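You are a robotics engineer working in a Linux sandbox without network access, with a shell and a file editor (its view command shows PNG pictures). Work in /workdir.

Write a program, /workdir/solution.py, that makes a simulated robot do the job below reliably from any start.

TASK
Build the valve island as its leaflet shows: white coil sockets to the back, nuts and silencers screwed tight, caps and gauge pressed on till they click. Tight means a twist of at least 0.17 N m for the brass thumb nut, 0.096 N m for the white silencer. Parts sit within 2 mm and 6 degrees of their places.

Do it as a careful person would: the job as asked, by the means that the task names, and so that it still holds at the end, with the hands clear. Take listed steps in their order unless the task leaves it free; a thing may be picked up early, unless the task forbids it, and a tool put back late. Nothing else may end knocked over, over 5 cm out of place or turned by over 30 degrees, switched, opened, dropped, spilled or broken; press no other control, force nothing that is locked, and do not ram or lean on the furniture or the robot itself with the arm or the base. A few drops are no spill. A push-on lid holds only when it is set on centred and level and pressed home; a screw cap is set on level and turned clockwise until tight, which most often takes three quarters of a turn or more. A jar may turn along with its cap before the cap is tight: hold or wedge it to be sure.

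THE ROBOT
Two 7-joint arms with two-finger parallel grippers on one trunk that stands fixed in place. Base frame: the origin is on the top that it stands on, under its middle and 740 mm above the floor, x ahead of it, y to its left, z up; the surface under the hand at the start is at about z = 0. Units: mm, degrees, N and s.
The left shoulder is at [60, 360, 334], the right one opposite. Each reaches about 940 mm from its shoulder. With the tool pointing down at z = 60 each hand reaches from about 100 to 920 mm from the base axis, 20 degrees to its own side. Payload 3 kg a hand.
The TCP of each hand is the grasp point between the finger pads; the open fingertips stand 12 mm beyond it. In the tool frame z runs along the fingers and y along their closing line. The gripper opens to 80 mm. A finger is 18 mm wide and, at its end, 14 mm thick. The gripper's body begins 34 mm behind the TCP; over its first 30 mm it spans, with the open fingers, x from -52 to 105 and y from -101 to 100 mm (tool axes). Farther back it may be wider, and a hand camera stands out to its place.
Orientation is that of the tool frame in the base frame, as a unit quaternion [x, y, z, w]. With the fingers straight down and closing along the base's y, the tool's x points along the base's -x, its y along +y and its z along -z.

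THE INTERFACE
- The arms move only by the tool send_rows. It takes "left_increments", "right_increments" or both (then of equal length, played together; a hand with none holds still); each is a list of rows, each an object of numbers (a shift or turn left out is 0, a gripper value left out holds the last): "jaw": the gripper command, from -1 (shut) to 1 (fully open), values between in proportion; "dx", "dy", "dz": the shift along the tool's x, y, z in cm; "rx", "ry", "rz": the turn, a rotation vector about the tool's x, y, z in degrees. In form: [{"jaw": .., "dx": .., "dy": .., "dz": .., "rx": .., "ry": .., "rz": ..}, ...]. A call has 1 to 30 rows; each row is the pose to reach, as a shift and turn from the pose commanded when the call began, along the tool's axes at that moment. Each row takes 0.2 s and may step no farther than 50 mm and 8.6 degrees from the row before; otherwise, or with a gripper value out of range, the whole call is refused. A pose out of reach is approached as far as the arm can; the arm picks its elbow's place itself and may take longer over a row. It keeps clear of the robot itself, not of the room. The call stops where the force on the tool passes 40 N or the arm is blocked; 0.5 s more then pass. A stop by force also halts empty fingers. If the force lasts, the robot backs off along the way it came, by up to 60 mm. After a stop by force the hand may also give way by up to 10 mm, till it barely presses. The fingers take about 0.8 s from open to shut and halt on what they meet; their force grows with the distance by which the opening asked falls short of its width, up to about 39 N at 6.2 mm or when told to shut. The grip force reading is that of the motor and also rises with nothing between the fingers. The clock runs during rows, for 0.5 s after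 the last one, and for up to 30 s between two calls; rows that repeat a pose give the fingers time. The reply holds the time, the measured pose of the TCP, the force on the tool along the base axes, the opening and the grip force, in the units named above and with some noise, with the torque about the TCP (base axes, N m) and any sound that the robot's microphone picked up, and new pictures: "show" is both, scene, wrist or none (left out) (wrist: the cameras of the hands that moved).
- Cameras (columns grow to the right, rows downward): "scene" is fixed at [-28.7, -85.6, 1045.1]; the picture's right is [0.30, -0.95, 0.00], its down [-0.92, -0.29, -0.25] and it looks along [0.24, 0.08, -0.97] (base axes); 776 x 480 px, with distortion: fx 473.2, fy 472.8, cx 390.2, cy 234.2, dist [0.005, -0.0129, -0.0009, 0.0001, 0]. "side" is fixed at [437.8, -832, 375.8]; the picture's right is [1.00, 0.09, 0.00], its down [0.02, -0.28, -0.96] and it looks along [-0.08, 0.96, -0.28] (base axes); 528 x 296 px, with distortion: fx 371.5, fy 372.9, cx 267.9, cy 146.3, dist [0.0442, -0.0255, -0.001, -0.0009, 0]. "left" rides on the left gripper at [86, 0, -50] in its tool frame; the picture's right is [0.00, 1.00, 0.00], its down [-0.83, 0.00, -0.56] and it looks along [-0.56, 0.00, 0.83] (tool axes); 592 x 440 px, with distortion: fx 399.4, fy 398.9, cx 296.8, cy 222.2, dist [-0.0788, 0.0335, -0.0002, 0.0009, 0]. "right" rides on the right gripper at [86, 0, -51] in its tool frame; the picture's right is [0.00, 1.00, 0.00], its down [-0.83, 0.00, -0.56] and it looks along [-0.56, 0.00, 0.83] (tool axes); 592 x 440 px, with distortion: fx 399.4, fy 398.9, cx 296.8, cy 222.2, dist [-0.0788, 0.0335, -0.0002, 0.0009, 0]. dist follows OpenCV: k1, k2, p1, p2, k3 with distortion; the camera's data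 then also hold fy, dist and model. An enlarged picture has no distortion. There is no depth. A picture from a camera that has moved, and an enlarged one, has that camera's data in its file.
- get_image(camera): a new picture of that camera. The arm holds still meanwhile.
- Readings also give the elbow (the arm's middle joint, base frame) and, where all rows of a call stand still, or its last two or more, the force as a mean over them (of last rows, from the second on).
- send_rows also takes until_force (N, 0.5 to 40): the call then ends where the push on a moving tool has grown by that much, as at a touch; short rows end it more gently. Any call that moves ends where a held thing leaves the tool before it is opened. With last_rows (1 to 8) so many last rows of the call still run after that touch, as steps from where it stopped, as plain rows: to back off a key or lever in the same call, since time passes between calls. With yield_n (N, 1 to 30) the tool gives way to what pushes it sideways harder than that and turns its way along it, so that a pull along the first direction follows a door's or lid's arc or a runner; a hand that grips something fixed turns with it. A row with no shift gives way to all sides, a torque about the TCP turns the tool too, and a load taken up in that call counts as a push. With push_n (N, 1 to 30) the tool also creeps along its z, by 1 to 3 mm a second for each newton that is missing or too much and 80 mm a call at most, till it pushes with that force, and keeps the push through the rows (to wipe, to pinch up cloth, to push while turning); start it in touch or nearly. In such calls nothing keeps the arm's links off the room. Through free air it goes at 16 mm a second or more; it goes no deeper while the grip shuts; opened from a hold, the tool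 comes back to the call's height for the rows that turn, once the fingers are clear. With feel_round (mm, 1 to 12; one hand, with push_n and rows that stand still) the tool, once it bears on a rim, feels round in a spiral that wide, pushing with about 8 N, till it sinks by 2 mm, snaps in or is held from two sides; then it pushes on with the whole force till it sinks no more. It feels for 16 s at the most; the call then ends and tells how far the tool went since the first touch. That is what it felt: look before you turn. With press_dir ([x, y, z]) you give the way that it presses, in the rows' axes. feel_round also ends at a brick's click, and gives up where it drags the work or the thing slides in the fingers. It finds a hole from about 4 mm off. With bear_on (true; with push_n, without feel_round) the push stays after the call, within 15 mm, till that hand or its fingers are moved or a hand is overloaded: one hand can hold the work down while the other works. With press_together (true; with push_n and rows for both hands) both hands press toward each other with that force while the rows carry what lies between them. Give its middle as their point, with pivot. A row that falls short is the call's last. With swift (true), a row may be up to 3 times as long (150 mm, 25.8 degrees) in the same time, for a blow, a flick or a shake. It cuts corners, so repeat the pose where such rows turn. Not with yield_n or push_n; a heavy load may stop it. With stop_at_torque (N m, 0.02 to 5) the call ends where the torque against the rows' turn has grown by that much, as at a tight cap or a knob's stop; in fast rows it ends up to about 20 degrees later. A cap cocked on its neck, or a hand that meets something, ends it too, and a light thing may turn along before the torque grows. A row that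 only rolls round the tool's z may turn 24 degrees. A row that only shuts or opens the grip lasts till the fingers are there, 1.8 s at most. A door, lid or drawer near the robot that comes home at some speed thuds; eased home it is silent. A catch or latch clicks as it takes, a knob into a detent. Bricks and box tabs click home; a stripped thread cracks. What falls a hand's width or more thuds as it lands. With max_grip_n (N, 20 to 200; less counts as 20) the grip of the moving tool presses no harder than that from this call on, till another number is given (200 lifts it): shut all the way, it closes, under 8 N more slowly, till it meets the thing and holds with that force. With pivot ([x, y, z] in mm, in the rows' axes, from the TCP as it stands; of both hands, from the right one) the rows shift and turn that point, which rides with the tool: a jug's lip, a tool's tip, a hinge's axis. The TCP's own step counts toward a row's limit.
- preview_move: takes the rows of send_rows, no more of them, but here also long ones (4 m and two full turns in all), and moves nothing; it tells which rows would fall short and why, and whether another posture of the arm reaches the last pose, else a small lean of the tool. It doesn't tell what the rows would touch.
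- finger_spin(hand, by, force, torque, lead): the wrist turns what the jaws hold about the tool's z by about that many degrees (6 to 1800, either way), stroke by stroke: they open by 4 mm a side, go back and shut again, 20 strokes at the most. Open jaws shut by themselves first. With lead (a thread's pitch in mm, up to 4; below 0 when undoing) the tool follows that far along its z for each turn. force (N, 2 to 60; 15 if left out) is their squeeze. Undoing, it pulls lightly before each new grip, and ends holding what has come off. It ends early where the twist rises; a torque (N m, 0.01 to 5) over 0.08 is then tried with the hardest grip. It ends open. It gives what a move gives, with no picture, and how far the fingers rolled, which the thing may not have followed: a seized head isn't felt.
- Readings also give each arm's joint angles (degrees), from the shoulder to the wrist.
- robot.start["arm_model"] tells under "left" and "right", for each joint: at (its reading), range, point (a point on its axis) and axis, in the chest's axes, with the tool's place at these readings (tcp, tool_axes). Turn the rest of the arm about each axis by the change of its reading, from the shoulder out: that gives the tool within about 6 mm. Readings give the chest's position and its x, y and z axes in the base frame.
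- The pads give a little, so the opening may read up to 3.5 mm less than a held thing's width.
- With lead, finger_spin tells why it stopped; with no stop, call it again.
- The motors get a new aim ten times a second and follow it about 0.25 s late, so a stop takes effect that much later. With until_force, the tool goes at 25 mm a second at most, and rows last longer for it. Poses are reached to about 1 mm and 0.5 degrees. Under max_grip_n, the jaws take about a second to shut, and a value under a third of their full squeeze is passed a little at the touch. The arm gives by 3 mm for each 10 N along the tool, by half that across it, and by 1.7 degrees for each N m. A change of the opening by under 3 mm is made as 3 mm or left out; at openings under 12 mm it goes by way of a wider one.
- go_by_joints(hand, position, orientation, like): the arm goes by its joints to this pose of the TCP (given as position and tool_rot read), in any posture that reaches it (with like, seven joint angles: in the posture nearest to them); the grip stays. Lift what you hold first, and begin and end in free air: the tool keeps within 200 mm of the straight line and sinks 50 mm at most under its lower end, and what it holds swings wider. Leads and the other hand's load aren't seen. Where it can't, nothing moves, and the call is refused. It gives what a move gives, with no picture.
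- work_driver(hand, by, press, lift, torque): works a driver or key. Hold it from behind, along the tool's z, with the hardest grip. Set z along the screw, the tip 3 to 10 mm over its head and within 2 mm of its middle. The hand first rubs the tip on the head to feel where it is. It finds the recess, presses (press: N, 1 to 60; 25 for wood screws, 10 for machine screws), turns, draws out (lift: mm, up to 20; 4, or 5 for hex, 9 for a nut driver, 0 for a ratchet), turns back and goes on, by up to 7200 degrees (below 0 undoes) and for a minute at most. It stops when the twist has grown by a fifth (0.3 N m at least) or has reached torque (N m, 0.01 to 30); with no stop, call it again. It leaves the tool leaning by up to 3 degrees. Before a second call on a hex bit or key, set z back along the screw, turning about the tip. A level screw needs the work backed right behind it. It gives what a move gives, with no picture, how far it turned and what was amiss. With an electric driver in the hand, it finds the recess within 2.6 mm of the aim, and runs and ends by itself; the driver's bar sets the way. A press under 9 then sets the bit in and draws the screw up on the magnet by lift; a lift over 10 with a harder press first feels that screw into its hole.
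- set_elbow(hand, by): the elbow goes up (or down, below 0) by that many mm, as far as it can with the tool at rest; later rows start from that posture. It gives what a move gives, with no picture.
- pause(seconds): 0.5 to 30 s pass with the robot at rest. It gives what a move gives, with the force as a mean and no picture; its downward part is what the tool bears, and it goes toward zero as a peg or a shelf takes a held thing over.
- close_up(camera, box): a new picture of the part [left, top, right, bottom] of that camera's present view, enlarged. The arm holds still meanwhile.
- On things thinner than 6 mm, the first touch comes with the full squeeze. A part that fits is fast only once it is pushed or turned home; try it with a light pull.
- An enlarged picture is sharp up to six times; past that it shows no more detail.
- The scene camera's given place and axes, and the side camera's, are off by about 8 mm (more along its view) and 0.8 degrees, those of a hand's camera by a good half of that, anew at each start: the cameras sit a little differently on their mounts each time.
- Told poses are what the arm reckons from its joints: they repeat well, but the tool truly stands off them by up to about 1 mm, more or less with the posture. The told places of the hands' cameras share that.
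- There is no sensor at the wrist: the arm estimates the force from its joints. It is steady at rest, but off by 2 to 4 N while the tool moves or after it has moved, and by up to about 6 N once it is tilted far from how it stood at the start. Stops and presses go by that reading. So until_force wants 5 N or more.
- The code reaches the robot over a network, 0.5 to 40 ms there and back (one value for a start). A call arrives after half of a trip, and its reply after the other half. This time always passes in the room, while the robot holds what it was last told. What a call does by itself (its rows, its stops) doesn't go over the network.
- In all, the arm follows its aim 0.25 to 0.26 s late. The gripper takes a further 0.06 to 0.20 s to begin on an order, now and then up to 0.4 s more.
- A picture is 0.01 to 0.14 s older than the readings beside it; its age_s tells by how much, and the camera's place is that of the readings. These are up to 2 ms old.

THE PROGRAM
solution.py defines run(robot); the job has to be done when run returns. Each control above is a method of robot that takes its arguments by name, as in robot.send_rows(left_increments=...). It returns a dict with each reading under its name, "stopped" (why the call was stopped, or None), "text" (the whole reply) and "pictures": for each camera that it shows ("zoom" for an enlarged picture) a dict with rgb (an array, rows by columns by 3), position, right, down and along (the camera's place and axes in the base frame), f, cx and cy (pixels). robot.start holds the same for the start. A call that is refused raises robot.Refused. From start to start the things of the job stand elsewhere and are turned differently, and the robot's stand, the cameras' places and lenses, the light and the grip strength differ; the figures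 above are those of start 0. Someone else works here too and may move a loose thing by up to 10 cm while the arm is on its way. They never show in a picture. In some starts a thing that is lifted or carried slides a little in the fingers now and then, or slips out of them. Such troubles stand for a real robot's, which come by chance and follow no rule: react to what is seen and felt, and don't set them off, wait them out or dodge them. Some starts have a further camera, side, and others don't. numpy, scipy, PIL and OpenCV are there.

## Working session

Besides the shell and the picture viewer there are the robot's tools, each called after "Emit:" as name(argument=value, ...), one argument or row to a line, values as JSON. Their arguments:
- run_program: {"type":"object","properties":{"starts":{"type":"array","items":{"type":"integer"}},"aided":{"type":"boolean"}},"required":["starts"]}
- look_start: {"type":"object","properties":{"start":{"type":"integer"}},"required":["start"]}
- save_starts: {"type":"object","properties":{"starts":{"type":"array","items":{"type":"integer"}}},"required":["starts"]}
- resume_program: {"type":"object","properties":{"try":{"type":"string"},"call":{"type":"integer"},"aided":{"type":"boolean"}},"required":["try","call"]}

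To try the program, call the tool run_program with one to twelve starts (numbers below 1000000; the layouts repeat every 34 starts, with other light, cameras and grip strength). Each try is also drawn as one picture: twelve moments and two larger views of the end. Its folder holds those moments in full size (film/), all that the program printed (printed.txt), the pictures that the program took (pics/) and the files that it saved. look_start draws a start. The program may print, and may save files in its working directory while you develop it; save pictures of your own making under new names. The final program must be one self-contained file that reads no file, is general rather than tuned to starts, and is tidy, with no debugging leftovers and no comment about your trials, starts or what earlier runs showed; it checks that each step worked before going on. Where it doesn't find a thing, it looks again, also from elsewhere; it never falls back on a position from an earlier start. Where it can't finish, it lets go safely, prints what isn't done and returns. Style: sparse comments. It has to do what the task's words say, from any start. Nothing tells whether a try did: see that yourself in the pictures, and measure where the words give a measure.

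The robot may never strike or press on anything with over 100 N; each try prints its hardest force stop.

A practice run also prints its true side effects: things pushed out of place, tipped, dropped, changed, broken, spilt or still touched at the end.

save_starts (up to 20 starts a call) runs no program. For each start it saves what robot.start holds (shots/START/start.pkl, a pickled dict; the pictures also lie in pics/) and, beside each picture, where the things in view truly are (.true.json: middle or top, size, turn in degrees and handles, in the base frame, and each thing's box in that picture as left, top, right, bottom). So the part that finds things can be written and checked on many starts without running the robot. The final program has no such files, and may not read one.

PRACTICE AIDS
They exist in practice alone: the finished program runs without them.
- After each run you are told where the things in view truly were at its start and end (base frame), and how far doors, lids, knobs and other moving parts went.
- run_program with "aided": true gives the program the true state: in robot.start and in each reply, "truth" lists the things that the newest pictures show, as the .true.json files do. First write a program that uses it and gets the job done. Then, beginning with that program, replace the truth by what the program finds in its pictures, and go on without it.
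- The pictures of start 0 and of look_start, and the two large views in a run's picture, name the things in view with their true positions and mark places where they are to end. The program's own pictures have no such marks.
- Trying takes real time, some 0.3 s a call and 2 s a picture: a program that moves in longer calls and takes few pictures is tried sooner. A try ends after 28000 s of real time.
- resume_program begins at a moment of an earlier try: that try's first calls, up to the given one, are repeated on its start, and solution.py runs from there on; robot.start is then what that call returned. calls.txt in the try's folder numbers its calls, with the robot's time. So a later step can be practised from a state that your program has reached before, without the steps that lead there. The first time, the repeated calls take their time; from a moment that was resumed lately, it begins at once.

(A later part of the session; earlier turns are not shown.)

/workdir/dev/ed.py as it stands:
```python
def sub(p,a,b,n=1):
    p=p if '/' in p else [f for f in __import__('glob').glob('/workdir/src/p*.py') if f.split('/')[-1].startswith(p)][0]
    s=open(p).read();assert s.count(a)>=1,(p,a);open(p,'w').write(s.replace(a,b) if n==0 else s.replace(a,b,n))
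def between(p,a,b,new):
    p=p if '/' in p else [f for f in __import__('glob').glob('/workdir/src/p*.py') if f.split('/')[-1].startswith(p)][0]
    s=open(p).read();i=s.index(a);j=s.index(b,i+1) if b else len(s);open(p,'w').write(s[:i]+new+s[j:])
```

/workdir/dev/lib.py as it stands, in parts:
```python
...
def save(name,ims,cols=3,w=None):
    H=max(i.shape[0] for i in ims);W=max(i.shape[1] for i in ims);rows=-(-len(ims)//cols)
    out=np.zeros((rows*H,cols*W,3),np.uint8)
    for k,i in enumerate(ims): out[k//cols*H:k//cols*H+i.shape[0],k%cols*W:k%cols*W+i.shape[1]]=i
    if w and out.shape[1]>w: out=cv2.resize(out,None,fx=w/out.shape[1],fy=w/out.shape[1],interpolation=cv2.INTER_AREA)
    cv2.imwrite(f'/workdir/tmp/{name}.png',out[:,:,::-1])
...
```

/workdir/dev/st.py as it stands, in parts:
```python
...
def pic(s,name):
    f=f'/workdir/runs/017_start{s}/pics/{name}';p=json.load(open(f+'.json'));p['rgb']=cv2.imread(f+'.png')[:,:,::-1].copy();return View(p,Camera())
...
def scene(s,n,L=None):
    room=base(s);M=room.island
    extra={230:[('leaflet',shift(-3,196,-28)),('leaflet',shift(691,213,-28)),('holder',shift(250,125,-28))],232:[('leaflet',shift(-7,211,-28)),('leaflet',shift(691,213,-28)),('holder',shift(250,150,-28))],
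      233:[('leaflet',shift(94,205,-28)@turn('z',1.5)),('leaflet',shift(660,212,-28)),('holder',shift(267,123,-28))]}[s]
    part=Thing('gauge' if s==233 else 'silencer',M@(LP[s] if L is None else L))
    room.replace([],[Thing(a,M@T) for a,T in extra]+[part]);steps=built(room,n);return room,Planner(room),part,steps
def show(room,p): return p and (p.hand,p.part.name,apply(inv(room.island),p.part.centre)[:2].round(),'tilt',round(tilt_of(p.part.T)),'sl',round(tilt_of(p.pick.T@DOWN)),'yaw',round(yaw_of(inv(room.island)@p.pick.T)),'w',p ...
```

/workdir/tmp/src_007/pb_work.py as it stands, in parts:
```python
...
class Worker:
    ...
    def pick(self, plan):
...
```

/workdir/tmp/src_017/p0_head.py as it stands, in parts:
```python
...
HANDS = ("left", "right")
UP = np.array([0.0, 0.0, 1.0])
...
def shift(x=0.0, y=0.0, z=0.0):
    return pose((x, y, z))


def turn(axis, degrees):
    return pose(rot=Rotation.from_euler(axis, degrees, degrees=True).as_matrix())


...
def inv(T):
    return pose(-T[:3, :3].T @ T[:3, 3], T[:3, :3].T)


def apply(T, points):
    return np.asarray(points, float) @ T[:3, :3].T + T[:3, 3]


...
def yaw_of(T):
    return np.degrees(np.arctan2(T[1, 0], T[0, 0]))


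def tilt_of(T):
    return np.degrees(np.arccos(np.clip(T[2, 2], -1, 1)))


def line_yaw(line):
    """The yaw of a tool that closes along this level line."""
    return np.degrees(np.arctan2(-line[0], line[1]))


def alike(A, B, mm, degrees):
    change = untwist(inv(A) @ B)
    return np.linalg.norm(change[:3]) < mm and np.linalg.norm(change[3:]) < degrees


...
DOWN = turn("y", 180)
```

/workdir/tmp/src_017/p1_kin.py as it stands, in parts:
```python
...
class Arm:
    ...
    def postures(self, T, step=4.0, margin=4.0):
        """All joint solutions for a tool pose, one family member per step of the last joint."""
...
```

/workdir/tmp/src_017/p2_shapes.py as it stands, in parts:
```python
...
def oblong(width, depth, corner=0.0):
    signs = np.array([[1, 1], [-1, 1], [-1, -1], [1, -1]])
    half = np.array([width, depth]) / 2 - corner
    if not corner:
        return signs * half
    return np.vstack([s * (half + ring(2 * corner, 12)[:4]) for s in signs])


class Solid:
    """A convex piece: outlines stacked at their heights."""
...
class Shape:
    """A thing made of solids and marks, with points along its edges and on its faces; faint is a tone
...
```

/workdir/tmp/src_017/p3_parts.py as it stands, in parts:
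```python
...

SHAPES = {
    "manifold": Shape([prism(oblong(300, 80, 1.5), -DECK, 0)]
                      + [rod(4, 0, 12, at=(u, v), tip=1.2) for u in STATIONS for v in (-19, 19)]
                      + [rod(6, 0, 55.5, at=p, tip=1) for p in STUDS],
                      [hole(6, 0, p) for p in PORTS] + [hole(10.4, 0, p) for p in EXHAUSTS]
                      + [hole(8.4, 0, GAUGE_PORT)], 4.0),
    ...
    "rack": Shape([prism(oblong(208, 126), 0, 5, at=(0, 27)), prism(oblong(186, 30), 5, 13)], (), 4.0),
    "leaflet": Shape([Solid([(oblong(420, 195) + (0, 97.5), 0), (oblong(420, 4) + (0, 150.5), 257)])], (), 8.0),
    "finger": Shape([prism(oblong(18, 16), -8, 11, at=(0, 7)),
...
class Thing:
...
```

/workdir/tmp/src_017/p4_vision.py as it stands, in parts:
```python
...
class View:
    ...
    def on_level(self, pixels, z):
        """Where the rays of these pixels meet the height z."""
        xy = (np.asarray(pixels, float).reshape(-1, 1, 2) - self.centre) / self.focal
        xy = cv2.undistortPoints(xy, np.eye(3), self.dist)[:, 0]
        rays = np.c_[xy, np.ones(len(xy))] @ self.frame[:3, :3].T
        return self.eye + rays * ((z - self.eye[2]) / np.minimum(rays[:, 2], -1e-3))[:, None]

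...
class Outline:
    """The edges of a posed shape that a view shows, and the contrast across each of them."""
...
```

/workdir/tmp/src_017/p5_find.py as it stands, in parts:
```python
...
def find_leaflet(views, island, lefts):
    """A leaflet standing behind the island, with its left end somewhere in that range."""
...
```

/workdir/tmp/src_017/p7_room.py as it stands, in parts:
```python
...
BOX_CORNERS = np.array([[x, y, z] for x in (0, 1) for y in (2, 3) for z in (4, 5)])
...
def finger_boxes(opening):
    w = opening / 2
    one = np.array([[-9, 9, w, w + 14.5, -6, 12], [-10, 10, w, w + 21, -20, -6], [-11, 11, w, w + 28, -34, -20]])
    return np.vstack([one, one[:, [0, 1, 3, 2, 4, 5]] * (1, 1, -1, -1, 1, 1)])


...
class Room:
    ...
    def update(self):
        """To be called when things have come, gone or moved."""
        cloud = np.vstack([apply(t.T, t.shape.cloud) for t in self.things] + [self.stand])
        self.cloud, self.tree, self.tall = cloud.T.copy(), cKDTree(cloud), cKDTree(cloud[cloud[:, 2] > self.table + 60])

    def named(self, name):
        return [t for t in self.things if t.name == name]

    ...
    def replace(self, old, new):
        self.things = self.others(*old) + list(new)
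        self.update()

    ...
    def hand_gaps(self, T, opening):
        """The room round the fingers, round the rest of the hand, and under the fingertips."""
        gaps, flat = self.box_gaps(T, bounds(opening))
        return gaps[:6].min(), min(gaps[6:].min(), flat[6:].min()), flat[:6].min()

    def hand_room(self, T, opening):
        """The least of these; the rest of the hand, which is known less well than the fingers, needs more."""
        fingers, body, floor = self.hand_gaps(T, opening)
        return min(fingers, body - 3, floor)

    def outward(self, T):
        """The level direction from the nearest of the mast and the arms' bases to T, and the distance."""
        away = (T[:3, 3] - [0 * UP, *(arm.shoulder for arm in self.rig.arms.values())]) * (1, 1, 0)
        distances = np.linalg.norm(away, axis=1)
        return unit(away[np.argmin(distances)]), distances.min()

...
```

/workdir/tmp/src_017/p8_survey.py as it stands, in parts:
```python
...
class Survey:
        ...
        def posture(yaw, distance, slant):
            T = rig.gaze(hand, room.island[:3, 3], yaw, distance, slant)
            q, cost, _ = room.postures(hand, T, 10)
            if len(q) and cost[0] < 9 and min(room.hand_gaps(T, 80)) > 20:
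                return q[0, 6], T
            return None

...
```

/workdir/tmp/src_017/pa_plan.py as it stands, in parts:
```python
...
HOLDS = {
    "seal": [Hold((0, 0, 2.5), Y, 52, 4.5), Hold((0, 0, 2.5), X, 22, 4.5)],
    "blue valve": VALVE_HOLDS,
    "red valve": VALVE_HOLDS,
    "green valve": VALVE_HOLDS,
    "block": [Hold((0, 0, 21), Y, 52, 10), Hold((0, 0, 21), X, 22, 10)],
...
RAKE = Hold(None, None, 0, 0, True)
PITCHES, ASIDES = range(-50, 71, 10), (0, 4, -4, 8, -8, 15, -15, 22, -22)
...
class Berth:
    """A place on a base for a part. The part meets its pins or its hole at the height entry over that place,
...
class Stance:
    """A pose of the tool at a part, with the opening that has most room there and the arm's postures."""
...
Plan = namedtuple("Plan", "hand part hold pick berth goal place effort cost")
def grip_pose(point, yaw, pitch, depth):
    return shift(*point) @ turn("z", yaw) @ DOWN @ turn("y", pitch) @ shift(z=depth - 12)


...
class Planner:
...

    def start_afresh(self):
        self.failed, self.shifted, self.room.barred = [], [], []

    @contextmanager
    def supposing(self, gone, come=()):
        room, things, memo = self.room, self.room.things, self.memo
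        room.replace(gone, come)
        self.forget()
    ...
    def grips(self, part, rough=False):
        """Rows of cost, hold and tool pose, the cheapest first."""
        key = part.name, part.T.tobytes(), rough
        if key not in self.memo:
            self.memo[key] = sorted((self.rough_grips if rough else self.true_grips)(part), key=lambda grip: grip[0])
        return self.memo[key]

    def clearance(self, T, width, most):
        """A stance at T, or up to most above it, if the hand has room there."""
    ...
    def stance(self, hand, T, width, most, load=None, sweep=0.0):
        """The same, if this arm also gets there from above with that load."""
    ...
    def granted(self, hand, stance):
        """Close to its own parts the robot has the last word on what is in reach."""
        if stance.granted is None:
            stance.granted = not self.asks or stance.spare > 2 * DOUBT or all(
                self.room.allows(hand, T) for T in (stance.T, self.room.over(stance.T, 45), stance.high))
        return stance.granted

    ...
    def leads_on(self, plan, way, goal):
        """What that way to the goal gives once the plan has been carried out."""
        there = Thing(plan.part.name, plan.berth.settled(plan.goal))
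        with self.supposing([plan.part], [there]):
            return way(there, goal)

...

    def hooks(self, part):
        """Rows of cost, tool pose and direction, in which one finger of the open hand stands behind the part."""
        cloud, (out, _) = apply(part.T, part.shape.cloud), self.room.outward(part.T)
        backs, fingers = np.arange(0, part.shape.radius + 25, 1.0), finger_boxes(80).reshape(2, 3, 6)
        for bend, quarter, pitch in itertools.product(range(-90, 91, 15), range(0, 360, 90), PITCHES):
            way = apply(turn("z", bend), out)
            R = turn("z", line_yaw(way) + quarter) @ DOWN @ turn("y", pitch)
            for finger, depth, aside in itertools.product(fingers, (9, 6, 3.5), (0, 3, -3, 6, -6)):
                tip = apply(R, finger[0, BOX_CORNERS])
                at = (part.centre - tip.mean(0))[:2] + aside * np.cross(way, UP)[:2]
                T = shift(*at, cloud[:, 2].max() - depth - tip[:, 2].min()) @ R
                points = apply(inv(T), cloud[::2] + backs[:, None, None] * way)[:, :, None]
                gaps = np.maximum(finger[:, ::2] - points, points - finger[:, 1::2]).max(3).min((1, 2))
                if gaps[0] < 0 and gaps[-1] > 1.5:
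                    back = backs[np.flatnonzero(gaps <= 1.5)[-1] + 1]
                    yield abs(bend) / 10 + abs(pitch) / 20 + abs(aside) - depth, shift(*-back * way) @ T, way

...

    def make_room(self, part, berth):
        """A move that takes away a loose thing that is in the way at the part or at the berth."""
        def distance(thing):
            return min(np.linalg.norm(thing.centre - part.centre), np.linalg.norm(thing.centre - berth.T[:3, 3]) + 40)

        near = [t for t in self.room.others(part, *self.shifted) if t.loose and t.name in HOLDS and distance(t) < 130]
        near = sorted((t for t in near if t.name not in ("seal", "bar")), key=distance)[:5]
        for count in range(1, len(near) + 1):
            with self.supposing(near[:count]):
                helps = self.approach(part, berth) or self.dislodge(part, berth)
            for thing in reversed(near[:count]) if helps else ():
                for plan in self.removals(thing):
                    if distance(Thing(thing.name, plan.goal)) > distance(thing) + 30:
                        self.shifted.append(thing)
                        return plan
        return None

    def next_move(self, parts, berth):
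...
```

```bash
cd /workdir/dev; cat > t164.py <<'E'
from st import *
room,pl,part,steps=scene(233,20);print(part.T,tilt_of(part.T))
R=[]
for c,h,T in pl.grips(part):
    f,b,fl=room.hand_gaps(T,45);R.append((min(f,b-3,fl),f,b,fl,tilt_of(T@DOWN),yaw_of(inv(room.island)@T)))
print(np.array(sorted(R,reverse=True)[:10]))
for s in (230,232):
  room,pl,part,steps=scene(s,0)
  for rough in (0,1):
    R=[]
    for c,h,T in pl.grips(part,rough):
        f,b,fl=room.hand_gaps(shift(z=3)@T,h.width+5);R.append((min(f,b-3,fl),f,b,fl,tilt_of(T@DOWN),yaw_of(inv(room.island)@T),h.width,c))
    print(s,rough);print(np.array(sorted(R,reverse=True)[:6]))
E
timeout 100 python3 t164.py; sed -n 1,124p ../src/p2_shapes.py | grep -n "class Shape" -A45
```

```text
[[  1.    -0.01  -0.   577.17]
 [  0.01   1.    -0.   -35.83]
 [  0.     0.     1.     0.  ]
 [  0.     0.     0.     1.  ]] 1.9033600058837345e-05
[[  -3.99    2.5    -0.99   21.      0.    -30.  ]
 [  -7.45    2.5    -4.45   21.      0.    165.  ]
 [  -7.96    2.5    -4.96   21.      0.    -45.  ]
 [  -8.76    2.5    -5.76   19.53   10.   -150.  ]
 [  -9.      2.5    -6.     19.53   10.    -15.  ]
 [  -9.14    2.5    -6.14   21.      0.    180.  ]
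 [  -9.55    2.5    -6.55   19.53   10.    180.  ]
 [  -9.84    2.5    -6.84   19.53   10.    165.  ]
 [ -10.4     2.5    -7.4    21.      0.    135.  ]
 [ -10.88    2.5    -7.88   19.53   10.    -30.  ]]
230 0
[[ -4.94  -4.94  -1.2    3.38  20.   -61.85  40.     8.  ]
 [ -4.94  -4.94  13.41   3.38  20.   118.15  40.     8.  ]
 [ -4.94  -4.94   6.49   2.4   30.   118.15  40.    10.  ]
 [ -4.94  -4.94   6.2    1.72  40.   118.15  40.    12.  ]
 [ -4.94  -4.94   8.71   4.63  10.   118.15  40.     6.  ]
 [ -5.99  -4.94  -2.99   2.4   30.   -61.85  40.    10.  ]]
230 1
[[ -0.35  -0.35   2.8    4.63  10.   -91.85  37.    15.  ]
 [ -0.41  -0.41  12.88   1.72  40.    88.15  37.    21.  ]
 [ -0.46  -0.46  14.04   3.38  20.   -91.85  37.    17.  ]
 [ -0.55  -0.35   2.45   4.63  10.    88.15  37.    15.  ]
 [ -0.9   -0.9    5.07   6.1    0.   103.15  41.     8.5 ]
 [ -0.9   -0.9   10.1    6.1    0.   118.15  32.    11.5 ]]
232 0
[[  -4.78   -4.78    4.82    1.72   40.     61.58   40.     12.  ]
 [  -5.05   -5.05   -1.11    1.35   50.     61.58   40.     14.  ]
 [  -5.14   -5.02   -2.14    2.4    30.     61.58   40.     10.  ]
 [  -5.39   -5.39    2.39    3.38   20.     61.58   40.      8.  ]
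 [  -5.39   -5.39    7.87    3.38   20.   -118.42   40.      8.  ]
 [  -5.86   -5.86    1.85    4.63   10.     61.58   40.      6.  ]]
232 1
[[ -0.58  -0.58  11.81   3.38  20.   -88.42  40.    15.  ]
 [ -0.66  -0.66   2.57   4.63  10.    91.58  40.    13.  ]
 [ -0.91  -0.91  11.48   1.72  40.    91.58  39.    19.  ]
 [ -1.31  -1.31   6.33   1.35  50.    91.58  39.    21.  ]
 [ -1.57  -1.57  15.67   5.12  10.   121.58  26.    20.  ]
 [ -2.08  -2.08   5.84   3.85  20.   -58.42  26.    22.  ]]
66:class Shape:
67-    """A thing made of solids and marks, with points along its edges and on its faces; faint is a tone
68-    whose edges hardly show, and rounding is the radius of its edges."""
69-
70-    def __init__(self, solids, holes=(), spacing=2.0, faint="", rounding=0.0):
71-        self.solids, self.planes, self.rounding = solids, np.vstack([s.planes for s in solids]), rounding
72-        self.holes = [np.array(rows) for rows in holes]
73-        self.firsts = np.cumsum([0] + [len(s.planes) for s in solids[:-1]])
74-        groups = [(s.edges(spacing), s.colour) for s in solids] + [(h, "hole") for h in holes]
75-        edges = np.array([row for rows, _ in groups for row in rows])
76-        tones = np.array([TONES.index(colour) for rows, colour in groups for _ in rows])
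77-        keep = self.depth(edges[:, 0] + 0.3 * unit(edges[:, 2] + edges[:, 3])) > 0
78-        self.edges, self.edge_tones = edges[keep], tones[keep]
79-        self.edge_weights = np.array([0.25 if tone == faint else 1.0 for tone in TONES])[self.edge_tones]
80-        bend = (self.edges[:, 2] * self.edges[:, 3]).sum(1)
81-        self.inward = -self.edges[:, 2:].sum(1) / (1 + bend[:, None])
82-        end = abs(self.edges[:, 2:, 2]).max(1) > 0.99
83-        self.bevelled = end & (bend >= 0.5) & (bend < 0.8)
84-        self.sharp = (bend < 0.5) | self.bevelled | (self.edge_tones == TONES.index("hole"))
85-        skins = [s.skin(1.5 * spacing) for s in solids]
86-        skin = np.vstack(skins)
87-        tones = np.concatenate([np.full(len(k), TONES.index(s.colour)) for k, s in zip(skins, solids)])
88-        keep = self.depth(skin[:, 0] + 0.3 * skin[:, 1]) > 0
89-        for rim in (rows[:, 0] for rows in self.holes):
90-            keep &= np.linalg.norm(skin[:, 0] - rim.mean(0), axis=1) > np.linalg.norm(rim[0] - rim.mean(0)) + 0.5
91-        self.skin, self.skin_tones = skin[keep], tones[keep]
92-        self.corners = np.vstack([s.corners for s in solids])
93-        self.middle = (self.corners.min(0) + self.corners.max(0)) / 2
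94-        self.radius = np.linalg.norm(self.corners - self.middle, axis=1).max()
95-        points = np.vstack([self.corners, self.edges[:, 0], self.skin[:, 0]])
96-        self.cloud = points[np.unique(np.floor(points / 3), axis=0, return_index=True)[1]]
97-        cell = max(self.radius / 4, 14)
98-        centres = (np.unique(np.floor(points / cell), axis=0) + 0.5) * cell
99-        self.cover = np.c_[centres, np.full(len(centres), 0.87 * cell)]
100-
101-    def depth(self, points):
102-        """About the distance of each point from the shape; below zero inside."""
103-        return np.maximum.reduceat(points @ self.planes[:, :3].T + self.planes[:, 3], self.firsts, axis=-1).min(-1)
104-
105-    def hides(self, points, eye):
106-        """Whether the shape lies between each point and the eye."""
107-        here = points @ self.planes[:, :3].T + self.planes[:, 3] + 0.15
108-        there = self.planes[:, :3] @ eye + self.planes[:, 3]
109-        t = here / (here - there + 1e-12)
110-        enter = np.maximum.reduceat(np.where(here > there, t, 0), self.firsts, axis=1)
111-        leave = np.minimum.reduceat(np.where(here < there, t, 1), self.firsts, axis=1)
```

```bash
cd /workdir/dev; cat > t165.py <<'E'
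from st import *
room,pl,part,steps=scene(233,20);M=room.island;v=pic(233,'1105_right')
print('leaflet2 edge',apply(inv(M),v.on_level([(447,22),(0,125),(220,72)],0)))
fs=sorted(glob.glob(f'/workdir/runs/017_start233/pics/*[th].png'),key=lambda x:int(os.path.basename(x).split('_')[0]))
fs=[os.path.basename(f)[:-4] for f in fs if 'left' in f or 'right' in f];vs=[pic(233,f) for f in fs[:17]]
for r in ((-380,-100),(440,520)):
    T=inv(M)@find_leaflet(vs,M,r).T;print(T[:3,3],yaw_of(T))
h=HOLDS['gauge'][0];R=[]
for yaw in np.arange(0,360,2.5):
  for pitch in (-10,-5,0,5,10,15):
    T=shift(z=4)@grip_pose(apply(part.T,h.point),yaw_of(M)+yaw,pitch,h.depth);f,b,fl=room.hand_gaps(T,45);R.append((b,yaw,pitch))
print(np.array(sorted(R,reverse=True)[:14]))
E
timeout 100 python3 t165.py; cat > t166.py <<'E'
from st import *
ims=[]
for f in ('067_right','287_left','340_left','473_right'):
    im=pic(232,f).rgb;cv2.putText(im,f,(3,18),0,.6,(255,255,0),2);ims.append(im)
fs=sorted(glob.glob(f'/workdir/runs/017_start232/pics/*.png'),key=lambda x:int(os.path.basename(x).split('_')[0]));fs=[os.path.basename(f)[:-4] for f in fs];i=fs.index('473_right');print(fs[i-5:i+14])
for f in fs[i+1:i+3]:
    im=cv2.imread(f'/workdir/runs/017_start232/pics/{f}.png')[:440,:592,::-1].copy();cv2.putText(im,f,(3,18),0,.6,(255,255,0),2);ims.append(im)
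save('a',ims,3)
E
rm -f ../tmp/a.png; timeout 100 python3 t166.py; grep -v preview ../runs/017_start232/calls.txt | sed -n 52,130p | awk '{printf "%s:%s:%s ", $1,$2,substr($4,1,4)}'
```

```text
leaflet2 edge [[478.66 206.74 -28.  ]
 [428.27 456.16 -28.  ]
 [454.45 324.29 -28.  ]]
[100.08 206.61 -28.  ] 1.9047542726055189
[692.   225.61 -28.  ] 4.401716597837801
[[  2.9  147.5    0.  ]
 [  0.99 150.     5.  ]
 [  0.71 145.     0.  ]
 [  0.7  147.5    5.  ]
 [ -0.05 142.5    0.  ]
 [ -0.53 145.     5.  ]
 [ -0.92 150.     0.  ]
 [ -1.21 152.5    5.  ]
 [ -1.88 142.5    5.  ]
 [ -2.23  30.    15.  ]
 [ -2.45 357.5    5.  ]
 [ -2.87  32.5   10.  ]
 [ -2.93 147.5   -5.  ]
 [ -3.07  35.    10.  ]]
['065_right', '067_right', '070_scene', '287_left', '340_left', '473_right', '484_right', '510_left', '512_left', '522_right', '530_right', '536_right', '543_right', '553_right', '558_right', '568_left', '577_left', '582_left', '591_right']
52:84.4:get_ 53:87.1:go_b 54:87.1:get_ 55:118.8:go_b 56:118.9:get_ 263:180.6:send 264:183.4:go_b 265:186.1:go_b 267:187.9:send 268:188.0:get_ 269:194.2:send 270:195.7:send 271:198.0:send 272:198.8:go_b 274:200.3:send 275:202.6:send 276:204.0:send 277:205.9:send 278:207.5:send 282:212.1:go_b 283:214.8:go_b 313:217.5:send 314:220.0:go_b 315:222.4:go_b 317:223.5:send 318:223.5:get_ 319:229.8:send 320:231.4:send 321:232.8:send 322:234.9:send 326:238.0:go_b 327:240.4:go_b 443:265.8:send 444:268.1:go_b 445:270.4:go_b 447:272.2:send 448:272.2:get_ 449:274.3:send 453:282.6:send 454:285.2:go_b 455:287.8:go_b 457:288.9:send 458:288.9:get_ 459:295.2:send 460:296.6:send 461:298.9:send 462:301.3:go_b 464:305.7:send 466:307.4:send 467:309.7:send 468:310.6:send 469:312.6:send 470:314.4:send 471:316.6:go_b 472:318.6:go_b 473:320.6:go_b 474:322.3:go_b 475:324.0:go_b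 476:326.9:go_b 477:329.0:go_b 478:330.9:go_b 479:332.0:send 480:332.0:get_ 481:334.2:go_b 482:334.2:get_ 483:337.6:send 484:340.4:go_b 485:342.2:go_b 486:345.0:go_b 487:347.7:go_b 488:350.3:go_b 490:351.4:send 491:351.5:get_ 492:357.7:send 493:359.1:send 494:361.2:send 495:363.4:go_b 497:365.1:send 498:366.8:send 
```

View /workdir/tmp/a.png

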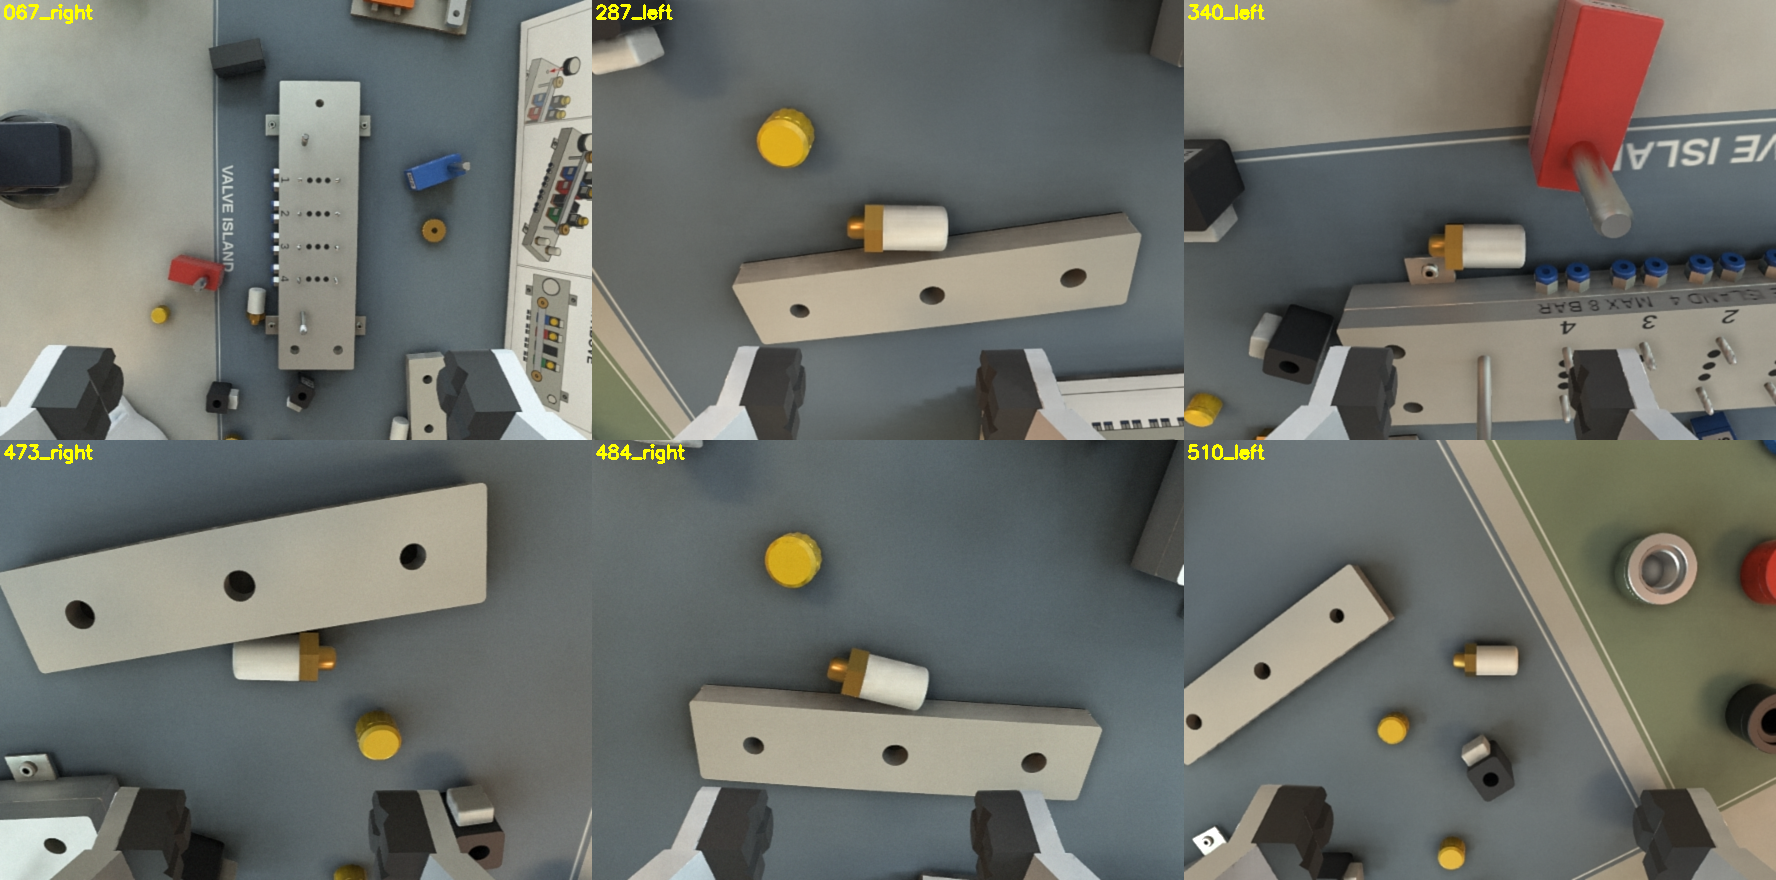

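```bash
cd /workdir/dev; cat > t167.py <<'E'
from st import *
room,pl,part,steps=scene(233,20);M=room.island
fs=sorted(glob.glob(f'/workdir/runs/017_start233/pics/*[th].png'),key=lambda x:int(os.path.basename(x).split('_')[0]))
fs=[os.path.basename(f)[:-4] for f in fs if 'left' in f or 'right' in f];vs=[pic(233,f) for f in fs[:17]]
L2=shift(478.6,206.7,-28)@turn('z',11.4)@shift(210);L1=shift(98,206,-28)@turn('z',1.7)
L2f=inv(M)@find_leaflet(vs,M,(440,520)).T
ims=[]
for v in vs+[pic(233,'1105_right')]:
    if Outline(v,SHAPES['leaflet'],M@L2,[]).count>25:
        im=v.rgb.copy()
        for T,c in ((L2,(255,0,255)),(L2f,(0,255,0)),(L1,(255,255,0))):
            for p in Outline(v,SHAPES['leaflet'],M@T,[]).uv: cv2.circle(im,tuple(p.astype(int).tolist()),1,c,-1)
        ims.append(im)
save('b',ims[-6:],3)
for L in (L2,L2f):
  room.replace(room.named('leaflet'),[Thing('leaflet',M@L1),Thing('leaflet',M@L)])
  h=HOLDS['gauge'][0];R=[]
  for yaw in np.arange(0,360,5):
    for pitch in (-20,-10,0,10,20,30):
      T=shift(z=4)@grip_pose(apply(part.T,h.point),yaw_of(M)+yaw,pitch,h.depth);f,b,fl=room.hand_gaps(T,45);R.append((b,yaw,pitch))
  print(np.array(sorted(R,reverse=True)[:8]).tolist())
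E
rm -f ../tmp/b.png; timeout 100 python3 t167.py
```

```text
[[2.65873528040933, 150.0, 0.0], [0.8418448677170708, 155.0, 0.0], [0.7899062581213911, 145.0, 0.0], [-0.7681448755934213, 160.0, 0.0], [-0.9289964535898605, 190.0, 0.0], [-1.2330304867921313, 195.0, 0.0], [-1.8230114232751617, 185.0, 0.0], [-1.8629986297717664, 200.0, 0.0]]
[[8.956796462456513, 150.0, -10.0], [7.7274866445601615, 145.0, -10.0], [5.543215697938521, 185.0, 0.0], [5.08802742744075, 175.0, 0.0], [5.040497493792488, 180.0, 0.0], [4.658062257720658, 190.0, 0.0], [4.376742964560965, 140.0, -10.0], [4.356016837274389, 170.0, 0.0]]
```

View /workdir/tmp/b.png

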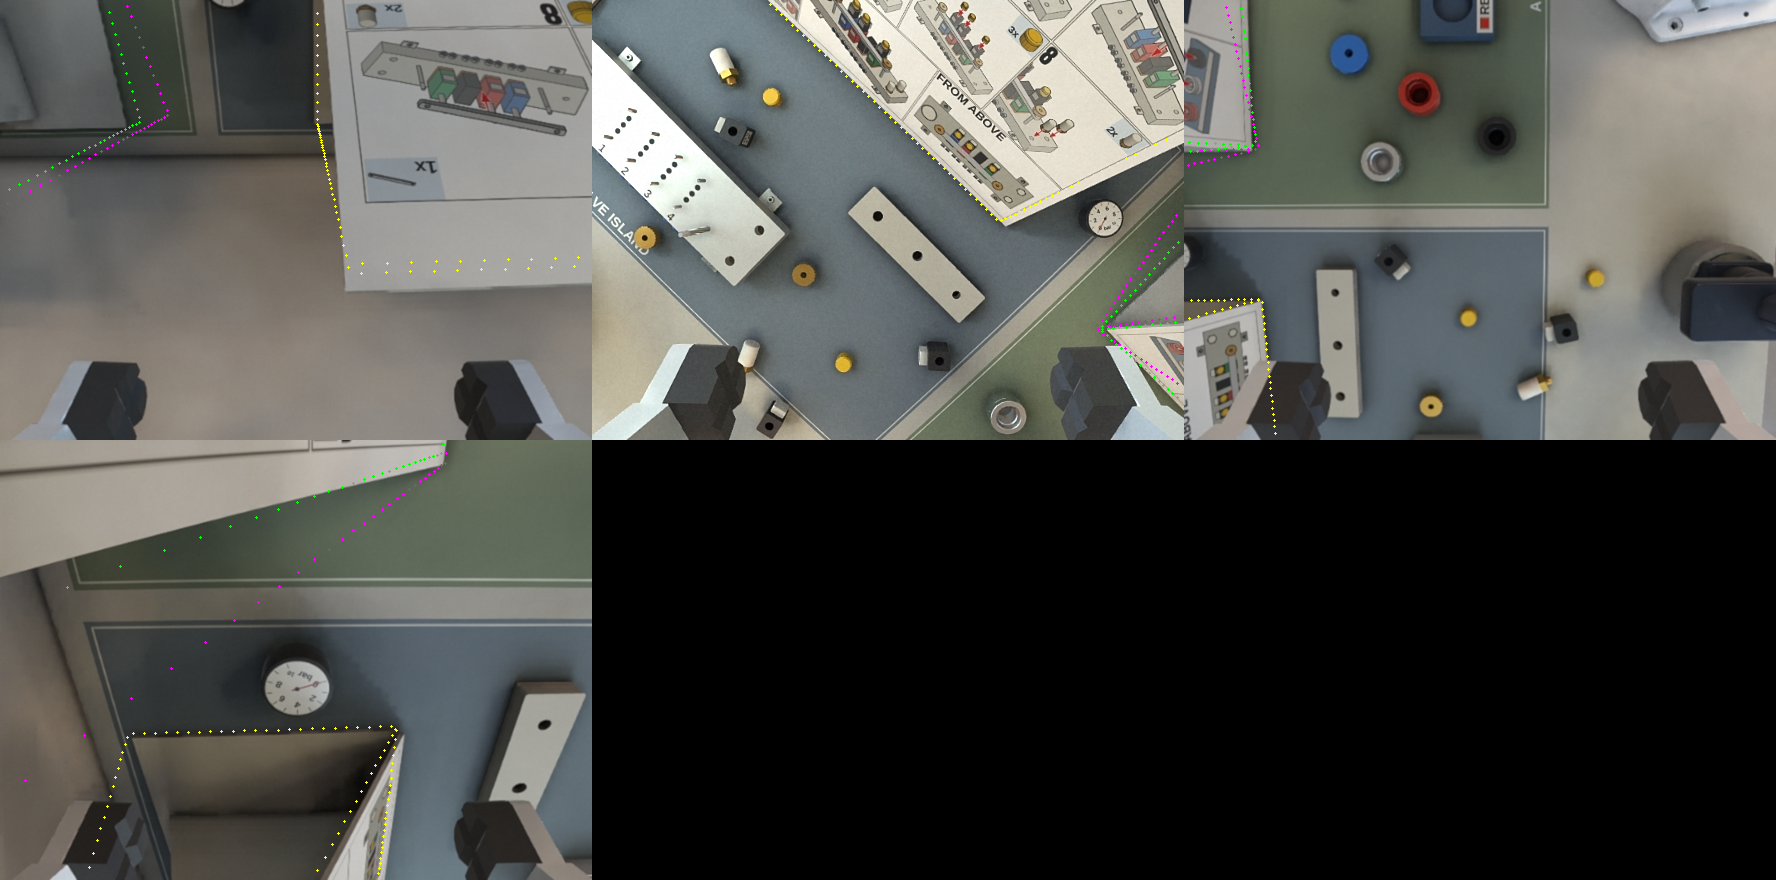

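```bash
cd /workdir/dev; python3 - <<'E'
s=open('st.py').read()
s=s.replace("('leaflet',shift(94,205,-28)@turn('z',1.5)),('leaflet',shift(660,212,-28))","('leaflet',shift(100,206.6,-28)@turn('z',1.9)),('leaflet',shift(692,225.6,-28)@turn('z',4.4))")
open('st.py','w').write(s)
E
cat > t168.py <<'E'
from st import *
for w in (420,406,392):
    room,pl,part,steps=scene(233,20);b=steps[-1];t=time.time()
    for c in room.named('leaflet'): c.shape=Shape([Solid([(oblong(w, 195) + (0, 97.5), 0), (oblong(w, 4) + (0, 150.5), 257)])], (), 8.0)
    room.update()
    for c,h,T in pl.grips(part):
        s=pl.clearance(T,40,5.)
        if s and w>400:
            print(w,round(tilt_of(T@DOWN)),round(yaw_of(inv(room.island)@T)),s.lift,[(len(room.postures(hd,s.T,0,s.opening)[0]),bool(pl.stance(hd,T,40,5.))) for hd in HANDS])
    print(w,show(room,pl.next_move([part],b)),'%.0fs'%(time.time()-t))
E
timeout 200 python3 t168.py
```

```text
420 0 0 0.0 [(11, True), (19, True)]
420 10 -30 0.0 [(15, True), (18, True)]
420 ('left', 'gauge', array([366., 284.]), 'tilt', 0, 'sl', 10, 'yaw', -30, 'w', 40, '', 'eff', np.float64(5.3), np.float64(20.7), 'to', 'manifold') 1s
406 0 -30 0.0 [(14, True), (19, True)]
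406 0 -15 0.0 [(11, True), (25, True)]
406 0 0 0.0 [(11, True), (19, True)]
406 0 15 0.0 [(4, True), (25, True)]
406 10 -45 0.0 [(14, True), (21, True)]
406 10 -30 0.0 [(15, True), (18, True)]
406 10 -15 3.0 [(11, True), (21, True)]
406 50 105 1.0 [(30, True), (30, True)]
406 60 105 4.0 [(19, True), (20, True)]
406 ('left', 'gauge', array([366., 284.]), 'tilt', 0, 'sl', 10, 'yaw', -30, 'w', 40, '', 'eff', np.float64(4.2), np.float64(19.6), 'to', 'manifold') 1s
392 ('left', 'gauge', array([366., 284.]), 'tilt', 0, 'sl', 20, 'yaw', 135, 'w', 40, '', 'eff', np.float64(7.9), np.float64(18.8), 'to', 'manifold') 2s
```

```bash
cd /workdir/dev; cat ed.py; python3 - <<'E'
from ed import *
sub('p3','''SHAPES = {
    "manifold"''','''def leaflet(width):
    return Shape([Solid([(oblong(width, 195) + (0, 97.5), 0), (oblong(width, 4) + (0, 150.5), 257)])], (), 8.0)


SHAPES = {
    "manifold"''')
sub('p3','''    "leaflet": Shape([Solid([(oblong(420, 195) + (0, 97.5), 0), (oblong(420, 4) + (0, 150.5), 257)])], (), 8.0),''','''    "leaflet": leaflet(420),''')
sub('pa','''    def start_afresh(self):
        self.failed, self.shifted, self.room.barred = [], [], []
''','''    def start_afresh(self):
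        """Forgets what has failed, and from now on lets the hands pass closer by the leaflets."""
        self.failed, self.shifted, self.room.barred = [], [], []
        for card in self.room.named("leaflet"):
            card.shape = leaflet(max(np.ptp(card.shape.corners[:, 0]) - 14, 392))
        self.room.update()
''')
between('pa','    def hooks(self, part):','    def make_room(self','''    def hooks(self, part, way):
        """Rows of cost and tool pose, in which one finger of the open hand can push the part that way."""
        cloud, fingers = apply(part.T, part.shape.cloud), finger_boxes(80).reshape(2, 3, 6)
        backs = np.arange(0, part.shape.radius + 25, 1.0)
        for quarter, pitch in itertools.product(range(0, 360, 90), PITCHES):
            R = turn("z", line_yaw(way) + quarter) @ DOWN @ turn("y", pitch)
            for finger, depth, aside in itertools.product(fingers, (9, 6, 3.5), (0, 3, -3, 6, -6, 11, -11, 16, -16)):
                if abs(aside) > max(6, part.shape.radius - 6):
                    continue
                tip = apply(R, finger[0, BOX_CORNERS])
                at = (part.centre - tip.mean(0))[:2] + aside * np.cross(way, UP)[:2]
                T = shift(*at, cloud[:, 2].max() - depth - tip[:, 2].min()) @ R
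                points = apply(inv(T), cloud[::2] + backs[:, None, None] * way)[:, :, None]
                gaps = np.maximum(finger[:, ::2] - points, points - finger[:, 1::2]).max(3).min((1, 2))
                if gaps.min() < -1 and gaps[-1] > 1.5:
                    back = backs[np.flatnonzero(gaps <= 1.5)[-1] + 1]
                    yield abs(pitch) / 20 + abs(aside) - depth, shift(*-back * way) @ T

    def strokes(self, part):
        """Rows of cost, tool pose and shift for the pushes that both the part and the hand have room for."""
        room, cloud, (out, distance) = self.room, apply(part.T, part.shape.cloud), self.room.outward(part.T)
        cramped = distance < 150
        for bend in range(-90, 91, 15) if cramped else range(0, 360, 15):
            way = apply(turn("z", bend), out)
            steps = [shift(*length * way) for length in range(0, 111, 10)]
            free = 1 + len(list(itertools.takewhile(lambda S: room.tree.query(apply(S, cloud))[0].min() > 1, steps[1:])))
            for cost, T in self.hooks(part, way) if free > 5 else ():
                gaps = list(itertools.takewhile(lambda gap: gap > 1, (room.hand_room(S @ T, 80) for S in steps[:free])))
                for i in range(5, len(gaps), 3):
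                    yield cost + cramped * abs(bend) / 10 + 12 * np.exp(-gaps[0] / 2) + 2 * i, T, steps[i]

    def rake(self, part, berth):
        """A stroke of one finger that draws the part out of a nook where it cannot be gripped."""
        room, useless = self.room, []
        with self.supposing([part]):
            options = sorted(self.strokes(part), key=lambda option: option[0])
        for (cost, T, stroke), hand in itertools.product(options, HANDS):
            goal = stroke @ part.T
            if any(alike(goal, G, 3, 1) for G in useless) or room.hand_room(T, 80) < 1:
                continue
            stance, end = (self.posture(hand, Stance(P, 0.0, 80, cost), None, 0) for P in (T, stroke @ T))
            if stance and end and self.granted(hand, stance):
                plan = Plan(hand, part, RAKE, stance, Berth(part.name, goal, None), goal, stance, cost, cost)
                if self.leads_on(plan, self.approach, berth):
                    return plan
                useless.append(goal)
        return None

''')
E
cat > t169.py <<'E'
from st import *
for s,n in eval(sys.argv[1]):
    room,pl,part,steps=scene(s,n);b=steps[-2];t=time.time();M=room.island
    with pl.supposing([part]): O=sorted(pl.strokes(part),key=lambda o:o[0])
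    print('==',s,n,len(O),'%.0fs'%(time.time()-t))
    for c,T,S in O[:8]: print(round(c,1),(inv(M)@T)[:3,3],'sl',round(tilt_of(T@DOWN)),'yaw',round(yaw_of(inv(M)@T)),inv(M)[:3,:3]@S[:3,3],round(room.hand_room(T,80),1))
    p=pl.rake(part,b);print(show(room,p),p and (inv(M)@p.pick.T)[:3,3],'%.0fs'%(time.time()-t),flush=True)
E
(timeout 300 python3 t169.py "[(230,19),(230,0)]" > ../tmp/o1 2>&1 & timeout 300 python3 t169.py "[(232,19),(232,0)]" > ../tmp/o2 2>&1; wait); cat ../tmp/o1 ../tmp/o2
```

```text
def sub(p,a,b,n=1):
    p=p if '/' in p else [f for f in __import__('glob').glob('/workdir/src/p*.py') if f.split('/')[-1].startswith(p)][0]
    s=open(p).read();assert s.count(a)>=1,(p,a);open(p,'w').write(s.replace(a,b) if n==0 else s.replace(a,b,n))
def between(p,a,b,new):
    p=p if '/' in p else [f for f in __import__('glob').glob('/workdir/src/p*.py') if f.split('/')[-1].startswith(p)][0]
    s=open(p).read();i=s.index(a);j=s.index(b,i+1) if b else len(s);open(p,'w').write(s[:i]+new+s[j:])
== 230 19 6 29s
17.8 [ 65.74 -79.17  -3.91] sl 30 yaw 122 [-42.36 -26.57   0.  ] 1.5
19.5 [ 65.96 -79.53  -3.82] sl 40 yaw 122 [-42.36 -26.57   0.  ] 1.5
21.8 [ 65.49 -78.76  -1.45] sl 20 yaw -58 [-42.36 -26.57   0.  ] 1.5
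21.8 [ 65.49 -78.76  -1.45] sl 20 yaw 122 [-42.36 -26.57   0.  ] 1.5
23.6 [ 65.74 -79.17  -0.91] sl 30 yaw 122 [-42.36 -26.57   0.  ] 1.0
23.6 [ 65.74 -79.17  -0.91] sl 30 yaw -58 [-42.36 -26.57   0.  ] 1.0
('left', 'silencer', array([ 81., -55.]), 'tilt', 90, 'sl', 30, 'yaw', 122, 'w', 0, 'ROUGH', 'eff', np.float64(17.8), np.float64(17.8), 'to', array([ 50., -75.])) [ 65.74 -79.17  -3.91] 63s
== 230 0 11 26s
17.8 [ 65.74 -79.17  -3.91] sl 30 yaw 122 [-42.36 -26.57   0.  ] 1.5
19.5 [ 65.96 -79.53  -3.82] sl 40 yaw 122 [-42.36 -26.57   0.  ] 1.5
21.8 [ 65.49 -78.76  -1.45] sl 20 yaw -58 [-42.36 -26.57   0.  ] 1.5
21.8 [ 65.49 -78.76  -1.45] sl 20 yaw 122 [-42.36 -26.57   0.  ] 1.5
22.9 [125.9  -95.44   1.68] sl 40 yaw 32 [-42.36 -26.57   0.  ] 1.6
23.6 [ 65.74 -79.17  -0.91] sl 30 yaw 122 [-42.36 -26.57   0.  ] 1.0
23.6 [ 65.74 -79.17  -0.91] sl 30 yaw -58 [-42.36 -26.57   0.  ] 1.0
24.1 [ 65.22 -78.34   0.08] sl 10 yaw -58 [-42.36 -26.57   0.  ] 1.3
('left', 'silencer', array([ 81., -55.]), 'tilt', 90, 'sl', 30, 'yaw', 122, 'w', 0, 'ROUGH', 'eff', np.float64(17.8), np.float64(17.8), 'to', array([ 50., -75.])) [ 65.74 -79.17  -3.91] 53s
== 232 19 0 43s
None None 88s
== 232 0 0 37s
None None 73s
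```

```bash
cd /workdir/dev; cat > t170.py <<'E'
from st import *
s=int(sys.argv[1])
for n in (19,):
    room,pl,part,steps=scene(s,n);M=room.island;cloud=apply(part.T,part.shape.cloud);R=[]
    for yaw in np.arange(-135,136,7.5):
      if abs(abs(yaw)-90)>46: continue
      for pitch in PITCHES:
        for aside in range(-16,17,2):
          for depth in (6,3,1):
            T=grip_pose(part.centre+apply(turn('z',yaw_of(M)+yaw),aside*X),yaw_of(M)+yaw,pitch,depth)
            if (inv(M)@T)[1,2]<0.1: continue
            x,y,z=apply(inv(T),cloud).T
            y,core=y[(abs(x)<9)&(z<12)],y[(abs(x)<7)&(z<9.5)]
            if len(core)>4 and max(8,np.ptp(y)-2.5)<np.ptp(core)<66:
                T=T@shift(y=(y.min()+y.max())/2);w=np.ptp(y);f,b,fl=room.hand_gaps(T,w+5);R.append((min(f,b-3,fl),f,b,fl,yaw,pitch,aside,depth,w))
    R.sort(reverse=True);print(s,n,len(R),sum(r[0]>.9 for r in R));print(np.array(R[:22]))
E
(timeout 300 python3 t170.py 230 > ../tmp/o1 2>&1 & timeout 300 python3 t170.py 232 > ../tmp/o2 2>&1; wait); cat ../tmp/o1 ../tmp/o2
```

```text
230 19 4922 0
[[   0.49    0.49    5.52    5.08  105.    -20.    -10.      1.     33.72]
 [   0.23    0.23    4.37    5.08   90.    -20.     -6.      1.     36.63]
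 [   0.2     0.2     9.37    0.38   82.5   -20.    -12.      6.     32.85]
 [  -0.11   -0.11    5.03    5.08  112.5   -20.    -12.      1.     32.65]
 [  -0.26   -0.26    3.63    5.08  105.    -20.     -8.      1.     35.59]
 [  -0.27   -0.22    2.73    2.55  -90.     40.      4.      1.     36.63]
 [  -0.33   -0.33    3.3     2.55  -82.5    40.      6.      1.     35.02]
 [  -0.38   -0.38    3.93    3.2    90.    -20.     -6.      3.     36.63]
 [  -0.66   -0.66    7.86    3.2    75.    -20.    -14.      3.     26.02]
 [  -0.84   -0.84    4.58    3.2    97.5   -20.     -8.      3.     36.24]
 [  -0.99   -0.02    2.01    1.02  -90.     40.      6.      3.     36.63]
 [  -1.04   -1.04    2.59    1.02  -82.5    40.      8.      3.     34.67]
 [  -1.17   -1.17    5.26    0.28  -90.     50.      4.      3.     36.63]
 [  -1.21   -1.21    6.55    1.56  -90.     50.      2.      1.     36.63]
 [  -1.33   -1.33    5.26    0.28 -105.     50.     10.      3.     25.91]
 [  -1.37   -1.37    2.02    2.55  -82.5    40.      4.      1.     36.24]
 [  -1.51   -1.51    2.38    5.08   90.    -20.     -4.      1.     36.63]
 [  -1.51   -1.51    4.62    3.2   105.    -20.    -10.      3.     34.21]
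 [  -1.53   -1.53    2.59    3.2    97.5   -20.     -6.      3.     37.07]
 [  -1.53   -1.53    4.4    -1.28 -105.     40.     14.      6.     26.02]
 [  -1.65   -0.74    3.33   -1.65  -97.5    50.     10.      6.     32.85]
 [  -1.65   -0.89    3.33   -1.65 -105.     50.     14.      6.     25.91]]
232 19 4883 0
[[  0.59   0.59   5.94   3.2   90.   -20.    -6.     3.    39.38]
 [  0.26   0.26   4.45   5.08  90.   -20.    -4.     1.    39.23]
 [  0.21   0.21   8.27   3.2   97.5  -20.   -10.     3.    29.34]
 [  0.15   0.15  11.89   3.2  105.   -20.   -16.     3.    19.99]
 [  0.05   0.05   3.68   1.02 -82.5   40.     8.     3.    29.15]
 [ -0.18  -0.18   8.75   3.2   82.5  -20.    -8.     3.    40.02]
 [ -0.35  -0.35   4.02   3.2   90.   -20.    -4.     3.    39.38]
 [ -0.39  -0.39   7.89   3.2  105.   -20.   -12.     3.    24.  ]
 [ -0.46  -0.46   9.07   3.2  112.5  -20.   -16.     3.    19.96]
 [ -0.49  -0.49   3.22   5.08 120.   -20.   -14.     1.    18.84]
 [ -0.51  -0.51   3.76   5.08 112.5  -20.   -10.     1.    22.95]
 [ -0.9   -0.9    4.32   1.02 -67.5   40.    14.     3.    19.96]
 [ -0.94  -0.94   4.28   3.2   97.5  -20.    -6.     3.    34.09]
 [ -1.    -1.     3.43   1.02 -75.    40.    10.     3.    24.39]
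 [ -1.1   -1.1    5.26   0.28 -90.    50.     2.     3.    39.38]
 [ -1.15  -1.15   6.55   1.56 -90.    50.     0.     1.    39.38]
 [ -1.27  -1.27   7.82   0.38  82.5  -20.    -8.     6.    40.79]
 [ -1.28   0.31   4.54  -1.28 -82.5   40.    14.     6.    24.58]
 [ -1.28  -1.05   2.27  -1.28 -97.5   40.     8.     6.    40.02]
 [ -1.36  -1.36   8.62   0.38  75.   -20.   -12.     6.    40.84]
 [ -1.37  -1.37   3.99   1.02 -97.5   40.     6.     3.    40.02]
 [ -1.43  -1.43   2.47   5.08  90.   -20.    -2.     1.    39.38]]
```

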